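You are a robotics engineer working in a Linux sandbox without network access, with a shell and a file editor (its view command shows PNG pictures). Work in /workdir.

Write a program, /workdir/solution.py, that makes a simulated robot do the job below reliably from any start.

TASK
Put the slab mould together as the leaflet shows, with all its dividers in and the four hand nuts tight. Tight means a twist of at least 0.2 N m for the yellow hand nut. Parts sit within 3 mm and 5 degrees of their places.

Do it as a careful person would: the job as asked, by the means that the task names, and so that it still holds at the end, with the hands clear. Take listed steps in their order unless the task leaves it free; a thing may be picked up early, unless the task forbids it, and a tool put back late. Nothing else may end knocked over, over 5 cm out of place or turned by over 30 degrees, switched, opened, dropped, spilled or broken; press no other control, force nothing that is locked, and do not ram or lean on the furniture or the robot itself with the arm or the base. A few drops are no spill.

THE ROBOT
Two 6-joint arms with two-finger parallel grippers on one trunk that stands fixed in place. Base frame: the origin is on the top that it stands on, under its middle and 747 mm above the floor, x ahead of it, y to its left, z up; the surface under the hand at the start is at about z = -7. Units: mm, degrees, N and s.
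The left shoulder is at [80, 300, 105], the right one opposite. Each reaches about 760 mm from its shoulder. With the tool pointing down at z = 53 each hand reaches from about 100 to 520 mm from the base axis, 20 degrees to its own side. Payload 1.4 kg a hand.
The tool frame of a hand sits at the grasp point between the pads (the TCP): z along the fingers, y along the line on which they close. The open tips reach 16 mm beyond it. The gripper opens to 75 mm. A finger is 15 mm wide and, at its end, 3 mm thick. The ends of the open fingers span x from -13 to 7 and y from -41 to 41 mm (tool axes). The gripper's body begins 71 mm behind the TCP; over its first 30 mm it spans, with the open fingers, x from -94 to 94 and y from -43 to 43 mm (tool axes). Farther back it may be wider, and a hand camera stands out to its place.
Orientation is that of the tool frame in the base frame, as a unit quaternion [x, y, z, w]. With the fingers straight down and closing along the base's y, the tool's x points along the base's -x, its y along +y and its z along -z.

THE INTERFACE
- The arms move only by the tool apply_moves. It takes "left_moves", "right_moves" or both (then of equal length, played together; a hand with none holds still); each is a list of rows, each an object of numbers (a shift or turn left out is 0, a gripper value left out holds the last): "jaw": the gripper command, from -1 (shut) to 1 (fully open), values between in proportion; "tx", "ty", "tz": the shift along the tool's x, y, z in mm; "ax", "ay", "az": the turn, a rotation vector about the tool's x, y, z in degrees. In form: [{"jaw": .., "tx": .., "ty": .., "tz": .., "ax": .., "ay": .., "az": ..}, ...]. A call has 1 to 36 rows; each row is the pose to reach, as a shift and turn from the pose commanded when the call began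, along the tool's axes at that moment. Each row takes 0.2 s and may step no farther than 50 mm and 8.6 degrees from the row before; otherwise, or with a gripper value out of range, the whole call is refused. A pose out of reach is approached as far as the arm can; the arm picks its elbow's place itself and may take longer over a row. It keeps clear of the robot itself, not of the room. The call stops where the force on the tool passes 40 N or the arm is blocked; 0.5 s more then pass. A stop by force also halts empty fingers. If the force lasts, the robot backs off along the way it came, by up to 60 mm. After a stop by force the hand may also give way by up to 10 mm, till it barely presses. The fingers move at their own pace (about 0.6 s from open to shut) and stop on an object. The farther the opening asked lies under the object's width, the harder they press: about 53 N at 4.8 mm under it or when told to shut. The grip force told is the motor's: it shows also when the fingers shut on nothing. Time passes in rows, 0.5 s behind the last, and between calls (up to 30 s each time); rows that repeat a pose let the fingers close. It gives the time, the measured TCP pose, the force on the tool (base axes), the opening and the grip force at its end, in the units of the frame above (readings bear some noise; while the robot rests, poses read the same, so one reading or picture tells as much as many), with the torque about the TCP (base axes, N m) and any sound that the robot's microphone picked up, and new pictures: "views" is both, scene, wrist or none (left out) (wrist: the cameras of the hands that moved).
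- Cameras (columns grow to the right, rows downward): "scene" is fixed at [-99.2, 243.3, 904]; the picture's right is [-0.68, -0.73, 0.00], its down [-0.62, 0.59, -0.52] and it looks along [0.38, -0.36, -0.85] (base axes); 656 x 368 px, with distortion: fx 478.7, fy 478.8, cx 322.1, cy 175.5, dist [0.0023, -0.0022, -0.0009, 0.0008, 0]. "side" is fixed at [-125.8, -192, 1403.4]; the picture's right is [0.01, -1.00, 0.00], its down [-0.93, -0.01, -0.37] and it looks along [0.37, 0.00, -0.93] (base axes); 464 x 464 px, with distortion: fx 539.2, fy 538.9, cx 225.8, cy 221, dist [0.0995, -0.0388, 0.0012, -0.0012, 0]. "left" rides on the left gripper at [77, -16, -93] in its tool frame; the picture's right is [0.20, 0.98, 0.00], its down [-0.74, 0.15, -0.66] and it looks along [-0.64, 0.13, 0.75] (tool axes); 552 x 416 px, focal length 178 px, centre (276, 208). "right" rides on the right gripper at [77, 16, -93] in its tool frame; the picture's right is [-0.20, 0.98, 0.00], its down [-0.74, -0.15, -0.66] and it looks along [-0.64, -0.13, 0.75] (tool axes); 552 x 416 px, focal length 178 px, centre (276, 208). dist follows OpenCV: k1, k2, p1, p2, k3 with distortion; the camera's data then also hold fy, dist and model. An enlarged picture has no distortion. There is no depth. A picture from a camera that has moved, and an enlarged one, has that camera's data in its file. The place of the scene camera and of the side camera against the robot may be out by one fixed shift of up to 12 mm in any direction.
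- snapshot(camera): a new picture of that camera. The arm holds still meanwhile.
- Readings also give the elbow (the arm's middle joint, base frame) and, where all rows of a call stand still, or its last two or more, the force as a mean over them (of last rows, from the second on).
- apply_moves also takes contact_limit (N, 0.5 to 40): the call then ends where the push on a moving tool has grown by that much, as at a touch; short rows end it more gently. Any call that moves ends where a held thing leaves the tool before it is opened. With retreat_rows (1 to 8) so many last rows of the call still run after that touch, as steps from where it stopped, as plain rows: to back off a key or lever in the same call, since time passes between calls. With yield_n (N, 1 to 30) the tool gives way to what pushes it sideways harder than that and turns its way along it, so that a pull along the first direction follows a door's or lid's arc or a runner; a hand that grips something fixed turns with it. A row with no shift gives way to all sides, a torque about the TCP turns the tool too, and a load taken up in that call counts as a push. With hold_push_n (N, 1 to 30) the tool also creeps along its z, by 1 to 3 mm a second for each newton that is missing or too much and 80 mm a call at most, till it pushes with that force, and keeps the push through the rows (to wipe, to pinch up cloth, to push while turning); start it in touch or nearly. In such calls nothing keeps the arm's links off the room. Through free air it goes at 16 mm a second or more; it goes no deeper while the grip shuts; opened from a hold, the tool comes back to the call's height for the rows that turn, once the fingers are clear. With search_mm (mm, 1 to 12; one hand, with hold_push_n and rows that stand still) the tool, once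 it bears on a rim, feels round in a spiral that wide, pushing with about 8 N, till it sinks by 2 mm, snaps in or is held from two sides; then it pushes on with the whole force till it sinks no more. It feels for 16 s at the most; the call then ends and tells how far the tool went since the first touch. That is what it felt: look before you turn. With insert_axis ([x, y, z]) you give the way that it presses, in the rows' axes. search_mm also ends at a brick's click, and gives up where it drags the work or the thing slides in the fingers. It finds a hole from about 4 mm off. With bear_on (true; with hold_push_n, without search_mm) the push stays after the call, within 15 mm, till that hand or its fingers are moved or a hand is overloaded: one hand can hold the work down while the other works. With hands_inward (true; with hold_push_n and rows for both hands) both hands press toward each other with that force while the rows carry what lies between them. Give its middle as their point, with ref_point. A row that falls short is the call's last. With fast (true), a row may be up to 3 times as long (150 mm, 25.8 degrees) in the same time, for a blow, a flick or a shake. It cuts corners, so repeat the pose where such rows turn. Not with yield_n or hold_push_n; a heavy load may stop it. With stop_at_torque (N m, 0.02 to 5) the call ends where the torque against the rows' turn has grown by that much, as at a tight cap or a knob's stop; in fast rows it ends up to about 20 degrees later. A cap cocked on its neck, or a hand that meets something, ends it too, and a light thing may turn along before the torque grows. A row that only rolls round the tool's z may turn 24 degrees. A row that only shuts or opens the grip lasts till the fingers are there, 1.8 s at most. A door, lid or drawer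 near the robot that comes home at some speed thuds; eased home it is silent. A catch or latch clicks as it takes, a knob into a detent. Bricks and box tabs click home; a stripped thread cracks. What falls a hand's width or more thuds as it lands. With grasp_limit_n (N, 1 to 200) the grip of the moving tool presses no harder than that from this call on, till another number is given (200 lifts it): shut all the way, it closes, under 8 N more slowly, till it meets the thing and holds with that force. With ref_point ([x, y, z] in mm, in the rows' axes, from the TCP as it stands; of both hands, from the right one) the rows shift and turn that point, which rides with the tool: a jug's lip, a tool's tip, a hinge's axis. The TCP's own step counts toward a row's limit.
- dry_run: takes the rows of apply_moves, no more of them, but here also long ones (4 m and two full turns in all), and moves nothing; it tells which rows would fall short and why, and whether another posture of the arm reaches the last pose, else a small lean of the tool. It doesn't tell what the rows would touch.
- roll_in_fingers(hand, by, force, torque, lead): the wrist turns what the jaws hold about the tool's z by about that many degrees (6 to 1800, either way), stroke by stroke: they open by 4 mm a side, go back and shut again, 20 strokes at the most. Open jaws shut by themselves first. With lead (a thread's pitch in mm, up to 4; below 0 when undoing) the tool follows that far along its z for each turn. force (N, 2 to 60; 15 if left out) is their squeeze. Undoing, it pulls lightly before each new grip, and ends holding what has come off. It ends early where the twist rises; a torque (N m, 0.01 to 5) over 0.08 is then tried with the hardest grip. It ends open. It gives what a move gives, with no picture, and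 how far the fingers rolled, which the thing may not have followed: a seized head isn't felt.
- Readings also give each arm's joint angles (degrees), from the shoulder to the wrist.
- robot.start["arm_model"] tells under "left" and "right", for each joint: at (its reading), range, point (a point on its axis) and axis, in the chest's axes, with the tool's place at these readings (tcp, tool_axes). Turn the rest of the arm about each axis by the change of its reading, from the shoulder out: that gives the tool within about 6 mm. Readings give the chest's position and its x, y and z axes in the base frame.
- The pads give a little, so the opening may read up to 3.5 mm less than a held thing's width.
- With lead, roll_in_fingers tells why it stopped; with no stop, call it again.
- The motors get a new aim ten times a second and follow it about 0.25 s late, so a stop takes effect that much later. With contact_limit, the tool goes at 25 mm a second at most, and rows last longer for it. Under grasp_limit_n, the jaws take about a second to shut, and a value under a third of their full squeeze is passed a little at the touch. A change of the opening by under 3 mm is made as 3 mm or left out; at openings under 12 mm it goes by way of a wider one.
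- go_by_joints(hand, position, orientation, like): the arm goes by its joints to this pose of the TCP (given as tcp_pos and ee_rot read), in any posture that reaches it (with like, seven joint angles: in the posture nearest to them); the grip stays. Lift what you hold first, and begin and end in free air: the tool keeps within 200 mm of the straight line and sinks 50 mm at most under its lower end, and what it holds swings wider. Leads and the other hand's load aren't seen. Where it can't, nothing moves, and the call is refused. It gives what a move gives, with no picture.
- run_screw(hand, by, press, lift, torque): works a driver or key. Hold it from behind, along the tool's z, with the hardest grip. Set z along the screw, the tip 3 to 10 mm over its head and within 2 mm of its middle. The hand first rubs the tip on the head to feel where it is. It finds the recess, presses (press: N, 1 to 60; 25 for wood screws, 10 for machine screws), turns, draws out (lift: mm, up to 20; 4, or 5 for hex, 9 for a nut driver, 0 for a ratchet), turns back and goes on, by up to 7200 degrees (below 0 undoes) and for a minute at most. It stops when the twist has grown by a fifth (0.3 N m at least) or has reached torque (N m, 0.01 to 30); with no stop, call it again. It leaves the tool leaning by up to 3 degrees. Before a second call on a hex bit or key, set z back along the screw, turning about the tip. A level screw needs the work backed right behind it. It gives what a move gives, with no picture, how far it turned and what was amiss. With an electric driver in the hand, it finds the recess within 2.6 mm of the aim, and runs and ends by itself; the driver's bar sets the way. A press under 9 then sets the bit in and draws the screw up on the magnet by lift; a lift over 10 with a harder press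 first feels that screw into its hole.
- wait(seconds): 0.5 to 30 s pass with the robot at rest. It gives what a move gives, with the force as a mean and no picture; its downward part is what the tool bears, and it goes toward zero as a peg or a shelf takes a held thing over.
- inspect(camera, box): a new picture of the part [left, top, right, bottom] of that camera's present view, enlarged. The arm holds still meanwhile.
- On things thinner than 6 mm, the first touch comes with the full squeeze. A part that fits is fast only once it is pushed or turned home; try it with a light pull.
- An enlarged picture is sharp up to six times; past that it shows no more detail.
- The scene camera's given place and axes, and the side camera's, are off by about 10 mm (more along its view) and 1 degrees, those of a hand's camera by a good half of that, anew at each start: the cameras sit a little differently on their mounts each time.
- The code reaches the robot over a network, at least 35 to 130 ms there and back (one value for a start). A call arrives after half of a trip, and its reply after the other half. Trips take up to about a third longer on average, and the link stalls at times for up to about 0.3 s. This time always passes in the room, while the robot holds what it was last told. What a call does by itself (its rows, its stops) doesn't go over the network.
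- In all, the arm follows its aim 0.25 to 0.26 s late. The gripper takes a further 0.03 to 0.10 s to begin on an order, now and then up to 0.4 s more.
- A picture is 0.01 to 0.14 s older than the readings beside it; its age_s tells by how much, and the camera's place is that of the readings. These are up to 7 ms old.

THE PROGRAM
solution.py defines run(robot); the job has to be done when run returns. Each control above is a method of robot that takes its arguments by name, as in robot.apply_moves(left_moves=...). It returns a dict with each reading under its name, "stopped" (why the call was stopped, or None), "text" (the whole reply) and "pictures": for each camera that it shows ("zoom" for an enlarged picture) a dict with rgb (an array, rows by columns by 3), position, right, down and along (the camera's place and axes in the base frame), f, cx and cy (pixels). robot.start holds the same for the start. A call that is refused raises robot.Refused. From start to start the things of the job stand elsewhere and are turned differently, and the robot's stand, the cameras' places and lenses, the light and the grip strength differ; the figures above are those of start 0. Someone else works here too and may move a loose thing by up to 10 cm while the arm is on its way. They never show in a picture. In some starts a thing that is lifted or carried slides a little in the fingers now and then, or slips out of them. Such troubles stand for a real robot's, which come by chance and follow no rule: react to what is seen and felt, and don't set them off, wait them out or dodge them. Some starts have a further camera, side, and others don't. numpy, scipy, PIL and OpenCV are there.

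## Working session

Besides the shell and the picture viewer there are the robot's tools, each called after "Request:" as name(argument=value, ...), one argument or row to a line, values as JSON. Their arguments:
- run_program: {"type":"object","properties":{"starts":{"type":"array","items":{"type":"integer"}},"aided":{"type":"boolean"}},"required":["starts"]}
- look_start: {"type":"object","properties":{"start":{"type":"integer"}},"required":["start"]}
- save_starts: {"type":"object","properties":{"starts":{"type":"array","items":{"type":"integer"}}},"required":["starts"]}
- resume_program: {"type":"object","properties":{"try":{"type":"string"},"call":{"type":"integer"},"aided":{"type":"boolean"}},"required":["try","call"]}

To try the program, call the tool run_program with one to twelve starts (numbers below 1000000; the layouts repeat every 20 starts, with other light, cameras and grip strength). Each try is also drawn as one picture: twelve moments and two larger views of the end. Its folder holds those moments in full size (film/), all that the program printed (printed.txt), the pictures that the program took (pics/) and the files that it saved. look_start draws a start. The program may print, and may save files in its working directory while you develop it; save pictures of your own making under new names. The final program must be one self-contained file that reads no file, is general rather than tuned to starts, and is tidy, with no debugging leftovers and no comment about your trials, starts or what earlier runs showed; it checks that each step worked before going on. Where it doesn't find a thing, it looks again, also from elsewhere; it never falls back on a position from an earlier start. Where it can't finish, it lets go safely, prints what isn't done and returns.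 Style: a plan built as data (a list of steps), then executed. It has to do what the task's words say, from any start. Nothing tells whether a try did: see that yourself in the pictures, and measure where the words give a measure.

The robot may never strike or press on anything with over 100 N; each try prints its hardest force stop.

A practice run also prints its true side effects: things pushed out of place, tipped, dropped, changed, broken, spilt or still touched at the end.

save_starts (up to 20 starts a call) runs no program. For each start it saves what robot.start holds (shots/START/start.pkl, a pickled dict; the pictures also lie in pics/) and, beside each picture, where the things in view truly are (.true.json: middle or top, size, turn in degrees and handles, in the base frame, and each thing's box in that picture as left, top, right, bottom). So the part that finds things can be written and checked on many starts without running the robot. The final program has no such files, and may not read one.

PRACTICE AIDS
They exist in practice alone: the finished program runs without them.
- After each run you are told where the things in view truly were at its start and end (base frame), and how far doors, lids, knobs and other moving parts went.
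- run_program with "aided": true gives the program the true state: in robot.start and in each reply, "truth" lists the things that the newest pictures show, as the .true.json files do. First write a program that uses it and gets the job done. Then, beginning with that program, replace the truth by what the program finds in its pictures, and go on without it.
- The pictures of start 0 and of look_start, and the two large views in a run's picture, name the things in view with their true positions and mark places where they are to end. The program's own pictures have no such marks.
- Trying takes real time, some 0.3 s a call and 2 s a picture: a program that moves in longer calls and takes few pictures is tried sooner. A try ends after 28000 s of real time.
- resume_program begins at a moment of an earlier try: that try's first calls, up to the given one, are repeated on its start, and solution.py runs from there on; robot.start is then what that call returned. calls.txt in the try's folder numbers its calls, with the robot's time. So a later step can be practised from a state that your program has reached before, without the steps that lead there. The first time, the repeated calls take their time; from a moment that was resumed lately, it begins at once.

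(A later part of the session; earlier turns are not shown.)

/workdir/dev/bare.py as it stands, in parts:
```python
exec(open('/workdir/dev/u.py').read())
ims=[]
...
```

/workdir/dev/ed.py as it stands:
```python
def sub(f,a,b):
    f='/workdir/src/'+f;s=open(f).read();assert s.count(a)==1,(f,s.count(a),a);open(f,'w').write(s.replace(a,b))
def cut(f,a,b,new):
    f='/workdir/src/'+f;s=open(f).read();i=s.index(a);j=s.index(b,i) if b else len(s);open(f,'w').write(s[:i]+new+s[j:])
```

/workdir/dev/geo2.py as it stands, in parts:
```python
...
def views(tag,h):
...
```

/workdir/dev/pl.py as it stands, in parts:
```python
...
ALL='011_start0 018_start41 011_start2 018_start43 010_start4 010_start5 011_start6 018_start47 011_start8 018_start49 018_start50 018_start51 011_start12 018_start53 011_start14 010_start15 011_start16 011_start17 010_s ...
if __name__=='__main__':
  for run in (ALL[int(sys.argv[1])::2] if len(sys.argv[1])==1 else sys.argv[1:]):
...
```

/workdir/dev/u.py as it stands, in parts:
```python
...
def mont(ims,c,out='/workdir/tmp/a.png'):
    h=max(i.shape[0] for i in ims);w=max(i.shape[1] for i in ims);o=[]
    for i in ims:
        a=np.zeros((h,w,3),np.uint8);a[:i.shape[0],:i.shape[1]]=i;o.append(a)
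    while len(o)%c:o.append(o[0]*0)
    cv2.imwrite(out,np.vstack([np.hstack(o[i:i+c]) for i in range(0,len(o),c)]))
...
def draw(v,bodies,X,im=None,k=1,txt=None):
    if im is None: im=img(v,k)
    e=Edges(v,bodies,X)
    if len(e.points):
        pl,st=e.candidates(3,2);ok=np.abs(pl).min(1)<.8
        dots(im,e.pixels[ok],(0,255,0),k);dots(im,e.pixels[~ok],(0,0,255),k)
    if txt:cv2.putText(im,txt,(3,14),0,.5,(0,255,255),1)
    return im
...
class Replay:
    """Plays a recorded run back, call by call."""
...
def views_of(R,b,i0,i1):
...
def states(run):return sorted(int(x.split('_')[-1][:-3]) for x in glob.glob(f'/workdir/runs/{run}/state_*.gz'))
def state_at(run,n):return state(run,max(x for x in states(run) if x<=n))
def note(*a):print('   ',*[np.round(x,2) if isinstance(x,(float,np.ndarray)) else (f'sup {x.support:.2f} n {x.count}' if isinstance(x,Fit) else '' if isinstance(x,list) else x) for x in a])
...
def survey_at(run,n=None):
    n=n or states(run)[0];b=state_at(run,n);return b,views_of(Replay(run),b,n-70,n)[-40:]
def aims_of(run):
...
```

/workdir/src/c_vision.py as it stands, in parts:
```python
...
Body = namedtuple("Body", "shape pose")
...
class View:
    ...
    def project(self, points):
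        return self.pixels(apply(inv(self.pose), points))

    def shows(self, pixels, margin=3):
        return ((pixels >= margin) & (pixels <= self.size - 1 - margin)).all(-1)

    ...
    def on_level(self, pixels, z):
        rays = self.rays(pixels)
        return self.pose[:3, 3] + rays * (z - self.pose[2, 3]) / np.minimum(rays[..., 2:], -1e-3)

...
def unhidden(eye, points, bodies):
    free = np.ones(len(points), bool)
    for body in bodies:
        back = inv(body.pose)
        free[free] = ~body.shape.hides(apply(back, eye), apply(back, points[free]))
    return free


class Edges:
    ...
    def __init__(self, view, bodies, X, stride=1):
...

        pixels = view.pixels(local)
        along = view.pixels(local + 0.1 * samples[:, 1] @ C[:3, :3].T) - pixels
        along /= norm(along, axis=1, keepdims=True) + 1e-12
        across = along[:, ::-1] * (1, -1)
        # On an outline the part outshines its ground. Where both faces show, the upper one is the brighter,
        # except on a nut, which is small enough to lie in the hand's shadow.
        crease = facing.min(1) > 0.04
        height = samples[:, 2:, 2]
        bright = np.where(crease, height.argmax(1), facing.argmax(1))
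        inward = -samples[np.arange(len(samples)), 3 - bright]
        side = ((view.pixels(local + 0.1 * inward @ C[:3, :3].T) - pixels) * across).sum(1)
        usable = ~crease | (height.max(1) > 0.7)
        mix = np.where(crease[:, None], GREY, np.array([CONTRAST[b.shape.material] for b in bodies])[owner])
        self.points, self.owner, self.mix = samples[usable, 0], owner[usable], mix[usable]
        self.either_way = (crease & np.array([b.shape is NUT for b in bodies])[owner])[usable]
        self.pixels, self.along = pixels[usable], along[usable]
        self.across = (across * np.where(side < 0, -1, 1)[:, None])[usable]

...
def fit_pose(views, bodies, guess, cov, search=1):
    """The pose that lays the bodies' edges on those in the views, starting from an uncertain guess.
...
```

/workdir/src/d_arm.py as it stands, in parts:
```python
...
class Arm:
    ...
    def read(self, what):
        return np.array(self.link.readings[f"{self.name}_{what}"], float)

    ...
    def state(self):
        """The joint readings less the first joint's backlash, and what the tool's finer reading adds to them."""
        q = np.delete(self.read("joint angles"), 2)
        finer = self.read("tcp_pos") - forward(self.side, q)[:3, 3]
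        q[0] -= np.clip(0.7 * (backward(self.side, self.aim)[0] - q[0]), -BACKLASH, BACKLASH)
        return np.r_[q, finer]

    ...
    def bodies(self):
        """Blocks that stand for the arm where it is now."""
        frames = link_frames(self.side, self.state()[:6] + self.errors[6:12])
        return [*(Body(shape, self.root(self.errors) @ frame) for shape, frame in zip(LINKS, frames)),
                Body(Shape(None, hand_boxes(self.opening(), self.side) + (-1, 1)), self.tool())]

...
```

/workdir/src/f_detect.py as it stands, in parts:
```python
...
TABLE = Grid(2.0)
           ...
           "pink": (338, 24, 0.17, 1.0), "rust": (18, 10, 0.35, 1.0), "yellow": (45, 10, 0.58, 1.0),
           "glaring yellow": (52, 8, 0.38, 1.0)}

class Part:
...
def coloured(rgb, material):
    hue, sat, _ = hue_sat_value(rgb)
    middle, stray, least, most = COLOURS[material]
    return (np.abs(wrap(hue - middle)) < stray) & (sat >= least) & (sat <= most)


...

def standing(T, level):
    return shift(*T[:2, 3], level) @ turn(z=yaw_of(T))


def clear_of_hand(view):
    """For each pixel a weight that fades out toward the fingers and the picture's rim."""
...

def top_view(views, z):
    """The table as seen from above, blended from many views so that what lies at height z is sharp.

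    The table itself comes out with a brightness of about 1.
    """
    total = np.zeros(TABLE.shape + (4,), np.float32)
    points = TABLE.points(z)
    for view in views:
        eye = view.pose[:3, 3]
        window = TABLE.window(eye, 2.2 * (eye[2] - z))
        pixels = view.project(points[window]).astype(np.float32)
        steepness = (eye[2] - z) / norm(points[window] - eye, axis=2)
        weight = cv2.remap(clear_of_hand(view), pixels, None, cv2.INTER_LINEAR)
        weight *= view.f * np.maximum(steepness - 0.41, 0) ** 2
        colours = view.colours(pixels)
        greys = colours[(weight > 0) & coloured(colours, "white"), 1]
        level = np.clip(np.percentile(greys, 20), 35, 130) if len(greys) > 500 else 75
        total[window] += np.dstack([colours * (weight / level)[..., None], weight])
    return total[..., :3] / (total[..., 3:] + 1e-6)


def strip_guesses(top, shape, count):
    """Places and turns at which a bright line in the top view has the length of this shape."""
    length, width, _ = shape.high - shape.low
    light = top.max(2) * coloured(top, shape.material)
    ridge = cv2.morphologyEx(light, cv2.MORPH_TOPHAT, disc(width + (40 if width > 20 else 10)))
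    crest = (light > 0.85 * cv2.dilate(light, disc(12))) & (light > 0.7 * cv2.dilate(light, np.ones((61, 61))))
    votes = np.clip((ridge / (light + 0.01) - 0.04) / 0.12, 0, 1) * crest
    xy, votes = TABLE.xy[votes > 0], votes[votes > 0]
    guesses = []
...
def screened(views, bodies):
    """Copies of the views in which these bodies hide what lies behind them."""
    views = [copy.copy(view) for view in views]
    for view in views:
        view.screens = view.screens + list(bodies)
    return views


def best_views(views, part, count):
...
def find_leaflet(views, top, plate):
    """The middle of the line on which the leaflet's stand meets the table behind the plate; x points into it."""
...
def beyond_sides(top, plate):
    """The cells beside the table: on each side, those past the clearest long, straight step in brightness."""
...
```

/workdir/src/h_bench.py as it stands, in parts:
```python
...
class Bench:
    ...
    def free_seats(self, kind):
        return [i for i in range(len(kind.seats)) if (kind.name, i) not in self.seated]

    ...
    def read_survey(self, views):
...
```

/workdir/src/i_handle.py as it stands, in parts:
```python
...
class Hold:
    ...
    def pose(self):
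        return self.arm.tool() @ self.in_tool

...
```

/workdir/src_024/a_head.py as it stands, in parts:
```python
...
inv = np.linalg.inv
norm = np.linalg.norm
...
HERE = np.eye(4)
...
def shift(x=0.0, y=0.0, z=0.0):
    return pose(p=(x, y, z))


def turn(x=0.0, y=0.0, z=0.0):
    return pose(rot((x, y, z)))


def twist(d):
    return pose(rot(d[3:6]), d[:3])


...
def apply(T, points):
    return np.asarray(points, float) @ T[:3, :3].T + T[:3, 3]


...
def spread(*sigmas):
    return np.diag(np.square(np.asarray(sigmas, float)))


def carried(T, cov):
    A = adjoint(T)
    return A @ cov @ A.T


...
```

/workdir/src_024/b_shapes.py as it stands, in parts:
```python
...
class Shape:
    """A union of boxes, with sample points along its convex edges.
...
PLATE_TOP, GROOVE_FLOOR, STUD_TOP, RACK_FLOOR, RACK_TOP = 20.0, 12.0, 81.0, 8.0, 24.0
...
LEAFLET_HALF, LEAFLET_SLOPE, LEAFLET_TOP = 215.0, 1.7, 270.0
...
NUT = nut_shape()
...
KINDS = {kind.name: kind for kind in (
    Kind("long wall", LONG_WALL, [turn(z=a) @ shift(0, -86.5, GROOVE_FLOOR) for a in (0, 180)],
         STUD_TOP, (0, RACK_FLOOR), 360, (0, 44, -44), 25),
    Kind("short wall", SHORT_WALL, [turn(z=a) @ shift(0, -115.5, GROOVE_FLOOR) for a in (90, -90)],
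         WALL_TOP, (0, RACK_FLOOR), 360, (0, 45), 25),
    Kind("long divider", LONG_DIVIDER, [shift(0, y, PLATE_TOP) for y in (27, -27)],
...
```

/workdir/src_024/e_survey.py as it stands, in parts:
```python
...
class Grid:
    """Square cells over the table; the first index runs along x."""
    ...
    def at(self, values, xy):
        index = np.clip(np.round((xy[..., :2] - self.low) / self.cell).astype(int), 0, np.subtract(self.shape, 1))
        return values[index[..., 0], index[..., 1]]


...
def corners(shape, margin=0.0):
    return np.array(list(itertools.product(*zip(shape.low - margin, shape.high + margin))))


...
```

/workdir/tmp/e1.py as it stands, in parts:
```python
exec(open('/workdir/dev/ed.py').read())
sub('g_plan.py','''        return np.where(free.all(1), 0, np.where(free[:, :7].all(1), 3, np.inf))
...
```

View /workdir/tmp/a.png

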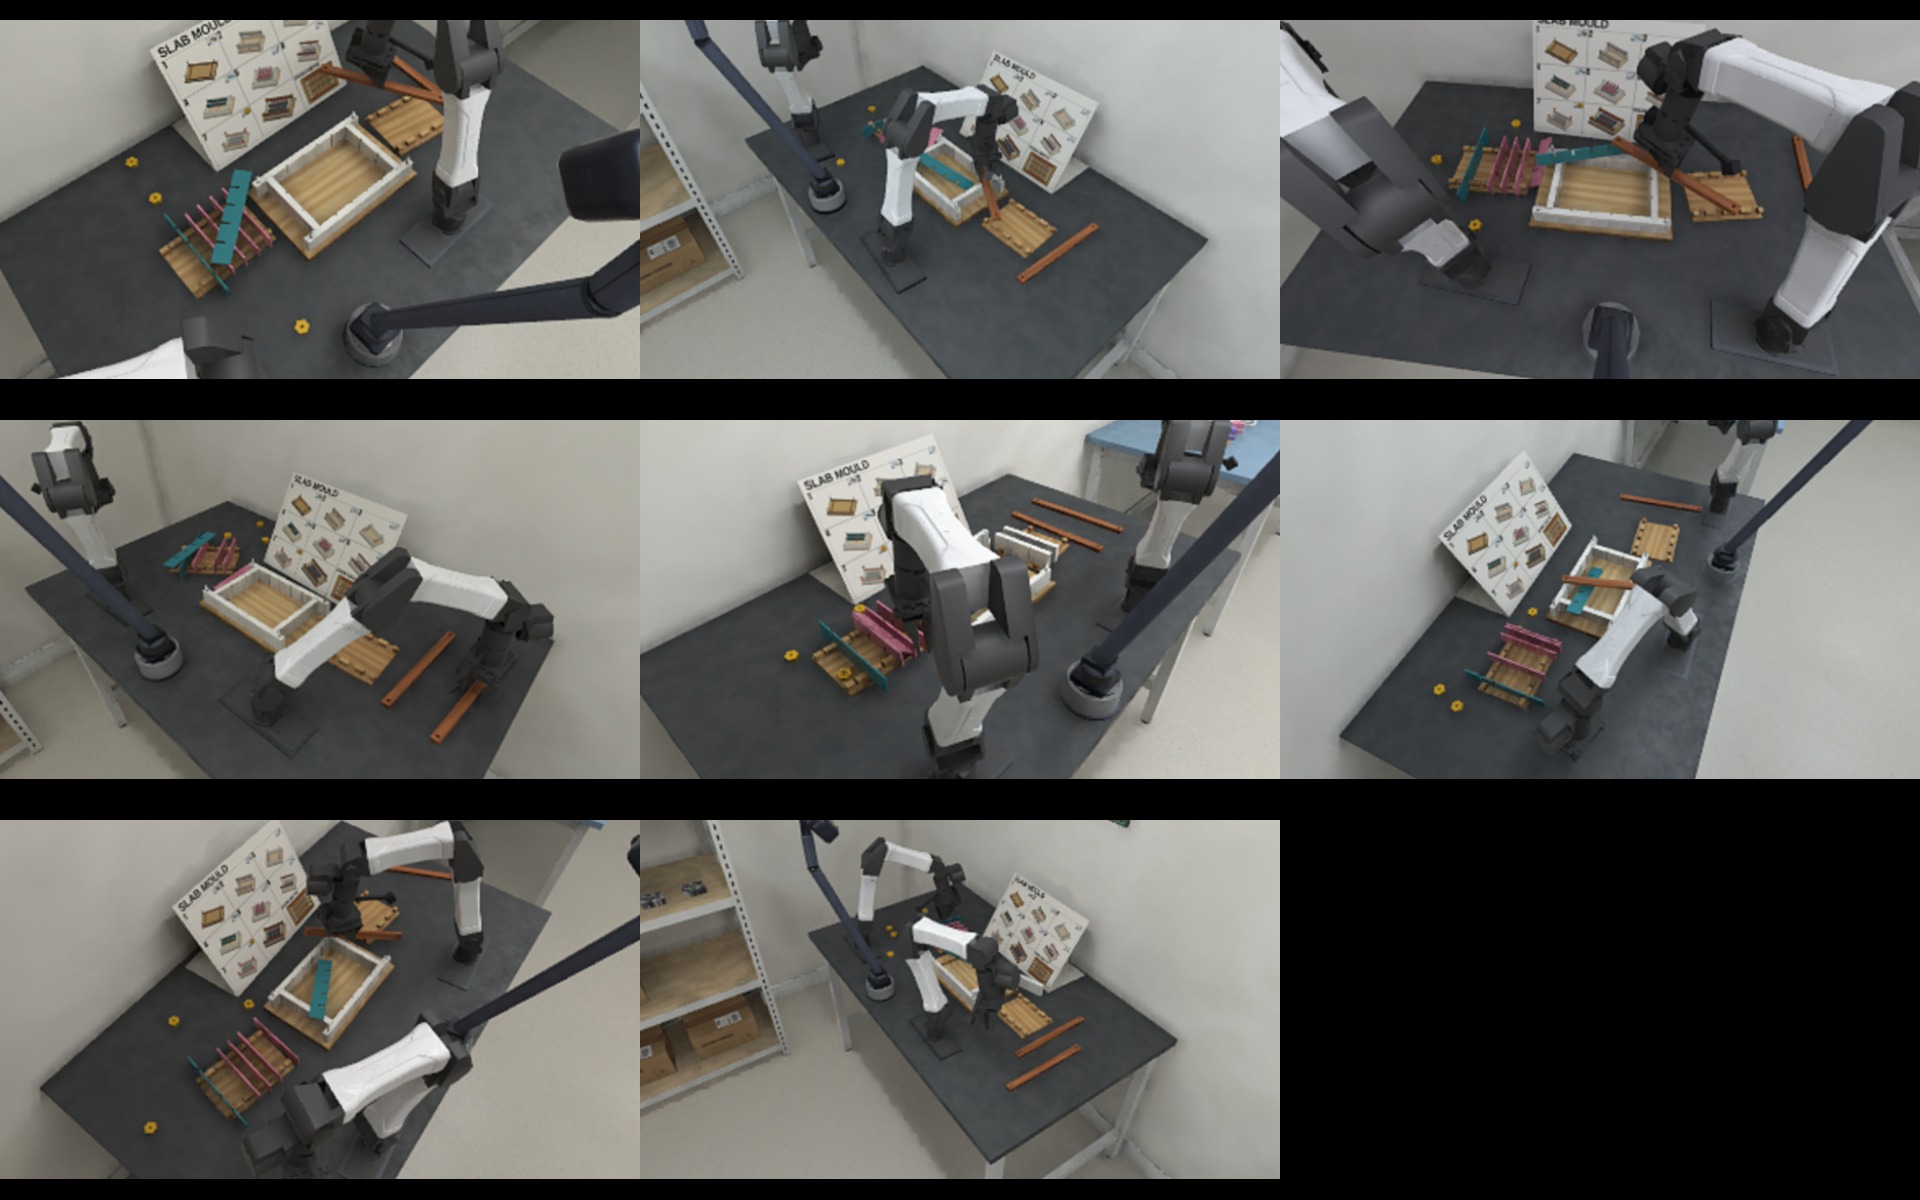

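```bash
cd /workdir && cat > /tmp/e.py <<'E'
exec(open('/workdir/dev/ed.py').read())
sub('c_vision.py','''        height = samples[:, 2:, 2]
''','''        height = samples[:, 2:] @ X[2, :3]
''')
sub('c_vision.py','''(height.max(1) > 0.7)''','''(height.max(1) > 0.85)''')
cut('f_detect.py','def top_view','def strip_guesses','''def laid_flat(view, z):
    """The table's cells near a view, the colours that they show at height z, and the weights of these."""
    eye = view.pose[:3, 3]
    window = TABLE.window(eye, 2.2 * (eye[2] - z))
    points = TABLE.points(z)[window]
    pixels = view.project(points).astype(np.float32)
    steepness = (eye[2] - z) / norm(points - eye, axis=2)
    weight = cv2.remap(clear_of_hand(view), pixels, None, cv2.INTER_LINEAR)
    return window, view.colours(pixels), weight * view.f * np.maximum(steepness - 0.41, 0) ** 2


def table_brightness(colours, weight):
    greys = colours[(weight > 0) & coloured(colours, "white"), 1]
    return np.clip(np.percentile(greys, 20), 35, 130) if len(greys) > 500 else 75


def top_view(views, z):
    """The table as seen from above, blended from many views so that what lies at height z is sharp.

    The table itself comes out with a brightness of about 1.
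    """
    total = np.zeros(TABLE.shape + (4,), np.float32)
    for view in views:
        window, colours, weight = laid_flat(view, z)
        total[window] += np.dstack([colours * (weight / table_brightness(colours, weight))[..., None], weight])
    return total[..., :3] / (total[..., 3:] + 1e-6)


''')
E
python3 /tmp/e.py; cat > src/f_fallen.py <<'E'


# ---------------------------------------------------------------- finding parts that have fallen

ROOM = Grid(3.0)
LAYERS = np.arange(0, 126, ROOM.cell)


def painted(view, material):
    """The pixels that show this material."""
    mask = coloured(view.rgb, material)
    if material == "white":
        return mask & (view.rgb[..., 1] > 1.4 * table_brightness(*laid_flat(view, 0)[1:]))
    return mask | coloured(view.rgb, "glaring yellow") if material == "yellow" else mask


def voxels_of(points):
    return np.moveaxis((points - (*ROOM.low, 0)) / ROOM.cell, -1, 0)


def stray_colour(views, material, allowed, others):
    """For each voxel over the table, from -1 to 1, how well the views agree that an unknown thing of this material is there."""
    alike = [Body(Shape(None, b.shape.boxes + (-3, 3)), b.pose) for b in others if b.shape.material == material]
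    votes, verdicts = np.zeros((*ROOM.shape, len(LAYERS)), np.uint8), []
    for view in views:
        verdict = np.where(painted(view, material), 0, -1).astype(np.float32)
        pixels = np.argwhere((verdict == 0) & (clear_of_hand(view) > 0))[:, ::-1]
        eye, ground = view.pose[:3, 3], view.on_level(pixels, 0)
        stray = TABLE.at(allowed, ground) & (norm(ground - eye, axis=1) < 3 * eye[2])
        stray[stray] = unhidden(eye, ground[stray], alike)
        verdict[pixels[stray, 1], pixels[stray, 0]] = 1
        verdicts.append(verdict)
        for z in LAYERS:
            index = np.round(voxels_of(view.on_level(pixels[stray], z))).astype(int)
            votes[tuple(np.clip(index.T, 0, np.subtract(votes.shape, 1)).T)] += 1
    near = ndimage.maximum_filter(votes >= 3, 3)
    points = np.argwhere(near) * ROOM.cell + (*ROOM.low, 0)
    total, seen = np.zeros((2, len(points)))
    for view, verdict in zip(views, verdicts):
        eye, pixels = view.pose[:3, 3], np.round(view.project(points)).astype(int)
        shown = view.shows(pixels) & (norm(points - eye, axis=1) < 3 * (eye[2] - points[:, 2]))
        shown[shown] = unhidden(eye, points[shown], [*view.screens, *others])
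        total[shown] += verdict[pixels[shown, 1], pixels[shown, 0]]
        seen += shown
    agreement = np.full(votes.shape, -1, np.float32)
    agreement[near] = total / (seen + 1)
    return agreement


def lay_into(agreement, shape, guess):
    """Moves a shape from a guess to where it lies best within the voxels that are agreed on. Gives its score too."""
    rng = np.random.default_rng(0)
    middle = shift(z=shape.high[2] / 2)
    points = apply(inv(middle), shape.samples[::len(shape.samples) // 100, 0])
    best, doubt = guess, spread(shape.high[0] / 6, 6, 6, 15, 4, 4)
    for _ in range(12):
        twists = rng.multivariate_normal(np.zeros(6), doubt, 300)
        turned = points @ Rotation.from_rotvec(twists[:, 3:], degrees=True).as_matrix().swapaxes(1, 2)
        index = voxels_of(apply(best, turned + twists[:, None, :3]))
        scores = ndimage.map_coordinates(agreement, index, order=1, mode="grid-constant", cval=-1).mean(1)
        good = twists[np.argsort(-scores)[:30]]
        best, doubt = best @ twist(good.mean(0)), 0.4 * doubt + 0.6 * np.cov(good.T)
    return scores.max(), best @ inv(middle)


def fallen_guesses(agreement, shape):
    """Poses that lay the shape into the largest blobs of voxels that are agreed on."""
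    labels, _ = ndimage.label(ndimage.maximum_filter(agreement > 0.55, 3))
    labels *= agreement > 0.55
    sizes = np.bincount(labels.ravel(), np.maximum(agreement - 0.55, 0).ravel())
    found = []
    for label in np.argsort(-sizes)[:3]:
        if sizes[label] > 1:
            points = np.argwhere(labels == label) * ROOM.cell + (*ROOM.low, 0)
            axes = np.linalg.svd(points - points.mean(0), full_matrices=False)[2].T
            blob = pose(axes * np.linalg.det(axes), points.mean(0))
            found += [lay_into(agreement, shape, blob @ turn(x=roll)) for roll in range(0, 180, 45)]
    return sorted(found, key=lambda pair: -pair[0])[:3]


def find_fallen(views, kind, allowed, others):
    """A part of this kind that lies anyhow, on the table or on other things; None if none shows."""
    shape = kind.shape
    middle = shift(z=shape.high[2] / 2)
    fits = []
    for score, guess in fallen_guesses(stray_colour(views[::2], shape.material, allowed, others), shape):
        near = best_views(screened(views, others), Part(kind, guess), 5)
        for flip in (HERE, turn(x=180)):
            fit = fit_pose(near, [Body(shape, HERE)], guess @ middle @ flip @ inv(middle), carried(middle, spread(3, 2, 2, 5, 1, 1)), len(near))
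            note("fallen", score, fit.support, fit.count, apply(fit.pose, middle[:3, 3]), fit.pose[2, :3])
            fits.append(fit)
    best = max(fits, key=lambda fit: fit.support, default=None)
    return Part(kind, best.pose) if best else None
E
cat > dev/ff.py <<'E'
exec(open('/workdir/dev/u.py').read())
def prepared(run,n):
    if n in states(run):b,V=survey_at(run,n)
    else:
        b=state_at(run,n);V=views_of(Replay(run),b,n-100,n)[-40:];b.loose=[];b.read_survey(V)
    top=top_view(V,4.);allowed=(b.ground<=RACK_TOP)&~beyond_sides(top,b.plate)
    lf=find_leaflet(screened(V,b.bodies()),top,b.plate);x,y,_=np.moveaxis(apply(inv(lf),TABLE.points(0)),-1,0);allowed&=~((x>-2)&(abs(y)<LEAFLET_HALF+2))
    return b,V,allowed
def crop(v,p,txt):
    px=v.project(apply(p.pose,corners(p.shape,12)));lo=np.clip(px.min(0),0,v.size-20).astype(int);hi=np.clip(px.max(0),lo+20,v.size).astype(int);k=min(300/(hi-lo).max(),6)
    im=draw(v,[Body(p.shape,HERE)],p.pose,k=k)[int(lo[1]*k):int(hi[1]*k),int(lo[0]*k):int(hi[0]*k)].copy();cv2.putText(im,txt,(3,14),0,.45,(0,255,255),1);return im
if __name__=='__main__':
  ims=[]
  for a in sys.argv[3:]:
    run,n=(a.split(':')+[0])[:2];n=int(n) or states(run)[-1];b,V,allowed=prepared(run,n)
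    for kind in KINDS.values():
        if sys.argv[2] not in kind.name+' all'*(kind.shape is not NUT):continue
        for p in b.loose:
            if p.kind is kind and 'div' not in kind.name:print(a,'standing',kind.name,p.pose[:3,3].round())
        for _ in range(len(b.free_seats(kind))-sum(p.kind is kind for p in b.loose)):
            t=time.time();print(a,kind.name);p=find_fallen(V,kind,allowed,b.bodies());print('   t',round(time.time()-t))
            if p:ims+=[crop(v,p,a[9:]+' '+kind.name) for v in best_views(screened(V,b.bodies()),p,1)];b.loose.append(p)
  mont(ims,6,sys.argv[1])
E
sed -i 's/n-70,n)\[-40:\]/n-100,n)[-40:]/' dev/u.py
export OMP_NUM_THREADS=1; python3 dev/ff.py tmp/a.png all 024_start89:435 025_start{0,2,4,5} > /tmp/1 2>&1 & python3 dev/ff.py tmp/b.png all 025_start{6,8,12,14} >/tmp/2 2>&1; wait; cat /tmp/1 /tmp/2 | sed 's/  */ /g' | awk '/fallen/{n++; if(n<=2)print; next}{n=0;print}' | grep -v standing
```

```text
024_start89:435 short wall
 fallen 0.48800147 0.45 427 [191.9 -18.81 27.42] [-0. 0.69 0.72]
 fallen 0.48800147 0.51 396 [190.24 -19.22 20.19] [-0. -0.84 -0.54]
 t 5
025_start0 long divider
 fallen 0.6489452 0.51 690 [350.84 51.68 51.05] [ 0.01 -1. 0.03]
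 fallen 0.6489452 0.68 946 [350.77 51.71 50.9 ] [ 0.01 1. -0.04]
 t 4
025_start0 short divider
 fallen -0.16564032 0.77 433 [338.6 60.75 29.45] [-0. 0. -1.]
 fallen -0.16564032 0.48 289 [338.27 56.67 29.69] [-0. 0.2 0.98]
 t 2
025_start0 clamp bar
 fallen 0.630248 0.68 343 [ 355.28 -404.51 34.4 ] [ 0.05 -0.68 0.74]
 fallen 0.630248 0.83 419 [ 354.68 -403.35 37.69] [ 0.02 0.69 -0.72]
 t 4
025_start2 long divider
 fallen 0.7911499 0.34 362 [316.33 312.08 47.47] [-0.01 0.98 0.19]
 fallen 0.7911499 0.75 790 [314.98 312.24 50.06] [ 0. -1. -0.01]
 t 3
025_start2 long divider
 fallen -0.25555795 0.07 49 [391.48 365.12 22.73] [-0.6 -0.13 0.79]
 fallen -0.25555795 0.06 43 [398.84 374.11 24.83] [-0.57 0.15 -0.81]
 t 2
025_start2 short divider
 fallen 0.6960966 0.83 894 [341.58 132.35 2.55] [ 0. -1. 0.03]
 fallen 0.6960966 0.65 696 [341.58 132.35 2.6 ] [ 0. 1. -0.03]
 t 3
025_start2 short divider
 fallen 0.07971651 0.83 448 [330.17 288.5 28.89] [0.01 0. 1. ]
 fallen 0.07971651 0.73 413 [330.1 288.48 28.91] [ 0.01 -0. -1. ]
 t 2
025_start2 clamp bar
 fallen 0.7326592 0.57 623 [ 285.77 -357.36 28.58] [ 0. -0.45 0.89]
 fallen 0.7326592 0.63 613 [ 285.76 -357.35 28.65] [ 0. 0.45 -0.9 ]
 t 5
025_start4 long divider
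 fallen 0.4090046 0.8 870 [306.72 -41.67 39.29] [ 0. -0.01 1. ]
 fallen 0.4090046 0.72 748 [306.66 -41.38 39.33] [-0. 0.01 -1. ]
 t 2
025_start4 short divider
 fallen 0.7026773 0.58 342 [396.09 204. 33.19] [ 0.01 -0.64 0.77]
 fallen 0.7026773 0.53 299 [398.78 204.12 32.93] [ 0. 0.63 -0.78]
 t 2
025_start4 short divider
 fallen -0.7110743 0.17 97 [308.91 197.71 17.21] [ 0.99 -0.07 0.11]
 fallen -0.7110743 0.15 91 [309.69 198.34 23.4 ] [ 0.99 0.09 -0.11]
 t 1
025_start5 long divider
 fallen 0.45565265 0.32 431 [335.66 279.06 48.68] [ 0.21 0.98 -0.06]
 fallen 0.45565265 0.32 429 [335.49 278.82 49.39] [ 0.21 -0.98 0.08]
 t 3
025_start5 short divider
 fallen -0.7678831 0.16 137 [510.41 464.76 70.15] [-0.34 -0.32 0.88]
 fallen -0.7678831 0.15 133 [508.6 464.72 69.88] [-0.34 0.32 -0.88]
 t 2
025_start5 clamp bar
 fallen 0.5183509 0.64 343 [260.95 231.55 66.71] [-0. -0.81 -0.59]
 fallen 0.5183509 0.58 341 [260.95 231.55 66.69] [-0. 0.81 0.59]
 t 4
025_start6 long divider
 fallen 0.6474367 0.43 629 [359.89 19.83 43.35] [-0.19 -0.98 0.07]
 fallen 0.6474367 0.68 1079 [355.52 30.07 45.9 ] [-0.2 0.98 -0.07]
 t 4
025_start6 clamp bar
 fallen 0.29239187 0.8 873 [ 362.53 -173.02 53.05] [-0.28 0.93 0.23]
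 fallen 0.29239187 0.83 848 [ 362.46 -173.07 53.05] [-0.28 -0.93 -0.23]
 t 5
025_start8 long divider
 fallen 0.53730935 0.8 1155 [369.78 -5.59 40.47] [-0. -0.03 1. ]
 fallen 0.53730935 0.69 960 [369.63 -5.1 40.41] [-0. 0.03 -1. ]
 t 3
025_start8 short divider
 fallen -0.30853474 0.84 745 [404.27 181.46 42.15] [-0. 0.01 -1. ]
 fallen -0.30853474 0.95 784 [404.29 181.46 42.13] [-0. -0.01 1. ]
 t 2
025_start8 clamp bar
 fallen 0.07734929 0.51 388 [ 400.15 -484.48 14.94] [ 0.01 -0.61 -0.79]
 fallen 0.07734929 0.48 396 [ 400.13 -484.45 15. ] [0.01 0.61 0.79]
 t 4
025_start12 long divider
 fallen 0.6524707 0.8 1216 [ 313.29 -101.57 45.64] [ 0.2 -0.98 0. ]
 fallen 0.6524707 0.51 781 [ 313.16 -101.51 45.94] [ 0.2 0.98 -0.01]
 t 3
025_start12 short divider
 fallen 0.6598586 0.65 723 [360.48 69.74 2.58] [0. 1. 0.01]
 fallen 0.6598586 0.79 880 [360.52 69.68 2.34] [ 0. -1. -0.]
 t 2
025_start12 clamp bar
 fallen 0.34455106 0.69 405 [ 361.04 -294.81 48.84] [ 0.28 -0.75 -0.6 ]
 fallen 0.34455106 0.65 400 [ 360.98 -294.87 48.86] [0.28 0.75 0.6 ]
 t 5
025_start14 long divider
 fallen 0.41481945 0.16 232 [371.52 109.34 69.27] [-0.26 -0.91 -0.33]
 fallen 0.41481945 0.15 211 [366.28 115.33 72.78] [-0.24 0.9 0.36]
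 t 3
025_start14 short divider
 fallen 0.52812505 0.66 498 [368.3 234.98 13.12] [-0. -0.81 -0.59]
 fallen 0.52812505 0.8 596 [368.49 235.04 12.89] [-0. 0.81 0.59]
 t 2
025_start14 clamp bar
 fallen 0.5289189 0.98 672 [ 326.32 -124.43 47.89] [-0.25 0.16 -0.95]
 fallen 0.5289189 0.97 711 [ 326.4 -124.34 47.91] [-0.25 -0.16 0.95]
 t 5
```

```bash
cd /workdir && cat > dev/cat2.py <<'E'
import cv2,numpy as np
a,b=cv2.imread('/workdir/tmp/a.png'),cv2.imread('/workdir/tmp/b.png');w=max(a.shape[1],b.shape[1]);p=lambda i:np.pad(i,((0,0),(0,w-i.shape[1]),(0,0)));cv2.imwrite('/workdir/tmp/c.png',np.vstack([p(a),p(b)]))
E
python3 dev/cat2.py
```

```text
(no output)
```

View /workdir/tmp/c.png

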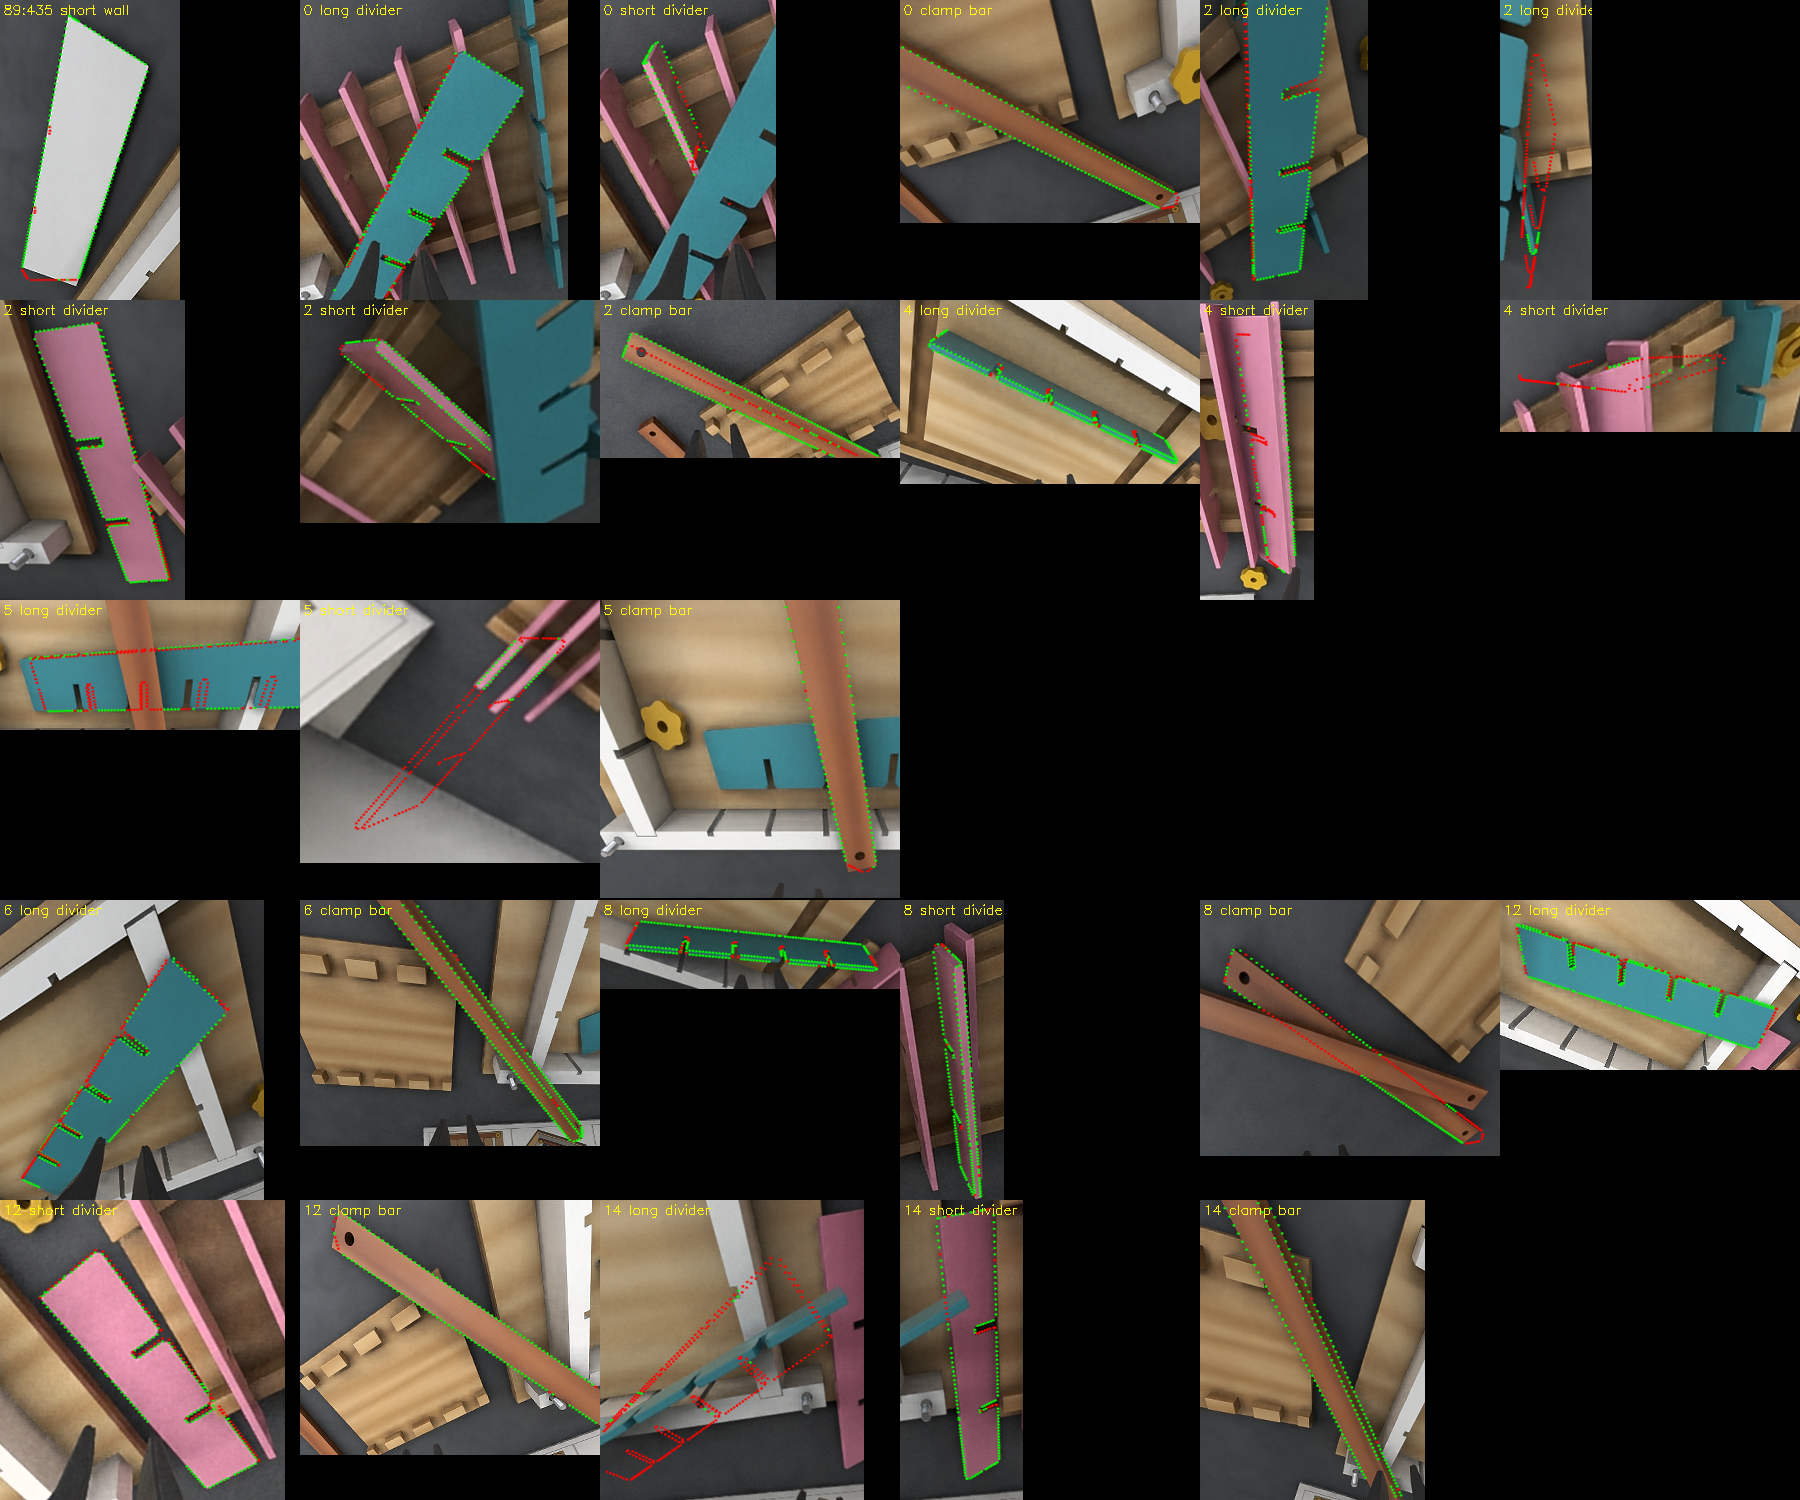

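```bash
cd /workdir && cat > /tmp/e.py <<'E'
exec(open('/workdir/dev/ed.py').read())
cut('f_fallen.py','def lay_into',None,'''def lay_into(agreement, points, guess):
    """Moves some points from a guessed pose to where they lie best within the voxels that are agreed on."""
    rng = np.random.default_rng(0)
    best, doubt = guess, spread(np.ptp(points[:, 0]) / 12, 6, 6, 15, 4, 4)
    for _ in range(12):
        twists = rng.multivariate_normal(np.zeros(6), doubt, 300)
        turned = points @ Rotation.from_rotvec(twists[:, 3:], degrees=True).as_matrix().swapaxes(1, 2)
        index = voxels_of(apply(best, turned + twists[:, None, :3]))
        scores = ndimage.map_coordinates(agreement, index, order=1, mode="grid-constant", cval=-1).mean(1)
        good = twists[np.argsort(-scores)[:30]]
        best, doubt = best @ twist(good.mean(0)), 0.4 * doubt + 0.6 * np.cov(good.T)
    return scores.max(), best


def blobs_in(agreement):
    """The middles and main axes of the largest blobs of voxels that are agreed on."""
    worth = np.maximum(agreement - 0.55, 0)
    labels = ndimage.label(ndimage.maximum_filter(worth > 0, 3))[0] * (worth > 0)
    sizes = np.bincount(labels.ravel(), worth.ravel())
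    for label in np.argsort(-sizes)[:3]:
        if sizes[label] > 2:
            points = np.argwhere(labels == label) * ROOM.cell + (*ROOM.low, 0)
            axes = np.linalg.svd(points - points.mean(0), full_matrices=False)[2].T
            yield pose(axes * np.linalg.det(axes), points.mean(0))


def find_fallen(views, kind, allowed, others):
    """A part of this kind that lies anyhow, on the table or on other things; None if none shows."""
    body = Body(kind.shape, shift(z=-kind.shape.high[2] / 2))
    agreement = stray_colour(views[::2], kind.shape.material, allowed, others)
    points = apply(body.pose, kind.shape.samples[::len(kind.shape.samples) // 100, 0])
    guesses = [lay_into(agreement, points, blob @ turn(x=roll))
               for blob in blobs_in(agreement) for roll in range(0, 180, 45)]
    if not guesses:
        return None
    guess = max(guesses, key=lambda pair: pair[0])[1]
    views = best_views(screened(views, others), Part(kind, guess @ body.pose), 6)

    def best_of(poses, count):
        fits = [fit_pose(views, [body], T, spread(4, 3, 3, 7, 1.5, 1.5), len(views)) for T in poses]
        return sorted(fits, key=lambda fit: -fit.support)[:count]

    fits = best_of([shift(z=-z) @ guess @ turn(x=roll) for z in (0, 12) for roll in range(0, 180, 30)], 2)
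    for changes in ((HERE, shift(9), shift(-9), turn(x=20), turn(x=-20)), (HERE, turn(x=180))):
        fits = best_of([fit.pose @ change for fit in fits for change in changes], 2)
    T = fits[0].pose
    alone = [fit_pose([view], [body], T, carried(inv(T) @ view.pose, view.cov), 0) for view in views]
    support = np.average([fit.support for fit in alone], weights=[fit.count + 1e-3 for fit in alone])
    note("! fallen", kind.name, support, fits[0].support, fits[0].count, T[:3, 3], T[2, :3])
    return Part(kind, T @ body.pose) if support > 0.5 else None
''')
E
python3 /tmp/e.py; cat > dev/ff.sh <<'E'
cd /workdir; export OMP_NUM_THREADS=1; python3 dev/ff.py tmp/a.png $1 024_start89:435 025_start{0,2,4,5} > /tmp/1 2>&1 & python3 dev/ff.py tmp/b.png $1 025_start{6,8,12,14} >/tmp/2 2>&1; wait; cat /tmp/1 /tmp/2 | sed 's/  */ /g' | grep -v standing | tr '\n' ' ' | sed 's/ 02[0-9]_/\n/g'; python3 dev/cat2.py
E
bash dev/ff.sh all
```

```text
024_start89:435 short wall  ! fallen short wall 1.0 0.87 843 [189.97 -19.35 7.69] [-0. -1. 0.01]  t 9
start0 long divider  ! fallen long divider 0.74 0.68 1116 [350.79 51.72 50.94] [ 0.01 1. -0.03]  t 8
start0 short divider  ! fallen short divider 0.84 0.8 508 [338.27 60.87 29.01] [ 0.01 -0. 1. ]  t 4
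start0 clamp bar  ! fallen clamp bar 0.95 0.91 884 [ 355.97 -404.11 27.53] [ 0.02 0. -1. ]  t 6
start2 long divider  ! fallen long divider 0.82 0.76 1046 [314.98 312.12 50.1 ] [ 0. -1. 0.01]  t 7
start2 long divider  ! fallen long divider 0.17 0.14 100 [384.97 356.41 20.44] [-0.57 0.82 -0.09]  t 5
start2 short divider  ! fallen short divider 0.84 0.8 1030 [341.57 132.32 2.51] [ 0. -1. 0.03]  t 6
start2 short divider  ! fallen short divider 0.84 0.81 532 [330.18 288.47 28.89] [0.01 0. 1. ]  t 4
start2 clamp bar  ! fallen clamp bar 0.94 0.91 984 [ 285.97 -357.55 27.62] [-0.01 0.44 0.9 ]  t 7
start4 long divider  ! fallen long divider 0.83 0.79 955 [306.65 -41.69 39.55] [ 0. -0.01 1. ]  t 5
start4 short divider  ! fallen short divider 0.63 0.59 663 [384.61 198.76 45.39] [ 0.01 -1. -0.01]  t 5
start4 short divider  ! fallen short divider 0.24 0.19 128 [314.73 196.09 6.33] [ 0.98 -0.2 0.07]  t 3
start5 long divider  ! fallen long divider 0.58 0.55 894 [335.83 262.79 46.78] [ 0.22 0.97 -0.05]  t 6
start5 short divider  ! fallen short divider 0.39 0.23 182 [504.15 467.67 48.1 ] [-0.26 0. 0.97]  t 4
start5 clamp bar  ! fallen clamp bar 0.97 0.96 797 [261.11 231.92 66.4 ] [ 0. 0. -1.]  t 6
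start6 long divider  ! fallen long divider 0.78 0.71 1364 [355.41 30.15 46. ] [-0.2 0.98 -0.07]  t 7
start6 clamp bar  ! fallen clamp bar 0.97 0.84 936 [ 362.18 -173.26 53.33] [-0.28 -0.93 -0.23]  t 7
start8 long divider  ! fallen long divider 0.83 0.82 1424 [369.79 -5.55 40.38] [-0. -0.03 1. ]  t 7
start8 short divider  ! fallen short divider 0.96 0.96 919 [404.28 181.45 42.17] [-0. -0.01 1. ]  t 5
start8 clamp bar  ! fallen clamp bar 0.67 0.65 835 [ 399.51 -485.96 6.84] [ 0. -0.04 1. ]  t 7
start12 long divider  ! fallen long divider 0.85 0.83 1476 [ 313.38 -101.55 45.44] [ 0.2 -0.98 -0. ]  t 7
start12 short divider  ! fallen short divider 0.82 0.78 958 [360.5 69.79 2.11] [ 0. -1. -0.01]  t 5
start12 clamp bar  ! fallen clamp bar 0.97 0.95 853 [ 360.31 -294.87 47.34] [ 0.28 0.01 -0.96]  t 8
start14 long divider  ! fallen long divider 0.75 0.68 894 [358.08 117.11 80.09] [-0. 0.03 1. ]  t 7
start14 short divider  ! fallen short divider 0.82 0.77 651 [368.48 234.96 12.97] [ 0. -0.81 0.59]  t 4
start14 clamp bar  ! fallen clamp bar 0.96 0.93 874 [ 326.7 -124.01 47.91] [-0.25 0.16 -0.96]  t 7 
```

```bash
cd /workdir && cat > /tmp/e.py <<'E'
exec(open('/workdir/dev/ed.py').read())
sub('f_fallen.py','''        verdict = np.where(painted(view, material), 0, -1).astype(np.float32)
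        pixels = np.argwhere((verdict == 0)''','''        verdict = np.where(painted(view, material), 0.4, -1).astype(np.float32)
        pixels = np.argwhere((verdict > 0)''')
sub('f_fallen.py','''    fits = best_of([shift(z=-z) @ guess @ turn(x=roll) for z in (0, 12) for roll in range(0, 180, 30)], 2)
''','''    if kind.shape is NUT:
        poses = [shift(*guess[:3, 3]) @ turn(z=yaw) @ turn(x=roll) for yaw in (0, 20, 40) for roll in (0, 180)]
    else:
        poses = [guess @ turn(x=roll) for roll in range(0, 180, 30)]
    fits = best_of([shift(z=-z) @ T for z in (0, kind.shape.high[2] / 4 + 2) for T in poses], 2)
''')
E
python3 /tmp/e.py; bash dev/ff.sh "short div"; echo; cp tmp/c.png tmp/d.png;  bash dev/ff.sh "nut"; cat > /tmp/t.py <<'E'
__name__='x';exec(open('/workdir/dev/ff.py').read())
ims=[]
for r in sorted(glob.glob('runs/025_*')):
    run=r[5:];b0=state(run,states(run)[0]);b,V=survey_at(run,states(run)[-1])
    for p in b.loose:
        if p.shape is NUT and min(norm((p.pose-q.pose)[:2,3]) for q in b0.loose)>10:ims.append(crop(best_views(V,p,1)[0],p,run))
mont(ims,6,'tmp/a.png');import shutil;shutil.copy('tmp/c.png','tmp/b.png')
E
python3 /tmp/t.py; python3 dev/cat2.py; cp tmp/c.png tmp/a.png; cp tmp/d.png tmp/b.png; python3 dev/cat2.py
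```

```text
Traceback (most recent call last):  File "/workdir/dev/ff.py", line 15, in <module>  run,n=(a.split(':')+[0])[:2];n=int(n) or states(run)[-1];b,V,allowed=prepared(run,n)  ~~~~~~~~~~~^^^^ IndexError: list index out of range Traceback (most recent call last):  File "/workdir/dev/ff.py", line 15, in <module>  run,n=(a.split(':')+[0])[:2];n=int(n) or states(run)[-1];b,V,allowed=prepared(run,n)  ~~~~~~~~~~~^^^^ IndexError: list index out of range 
025_start0 hand nut  ! fallen hand nut 0.94 0.78 484 [ 359.57 -287.76 64.93] [ 0.02 -0.01 1. ]  t 3
start4 hand nut  ! fallen hand nut 0.94 0.9 344 [358.21 166.25 14.61] [0.03 0.02 1. ]  t 3
start5 hand nut  ! fallen hand nut 0.98 0.81 484 [315.2 131.41 28. ] [ 0. -0.01 1. ]  t 3
start6 hand nut  ! fallen hand nut 0.99 0.98 559 [430.86 145.94 27.27] [0.01 0.01 1. ]  t 3 
```

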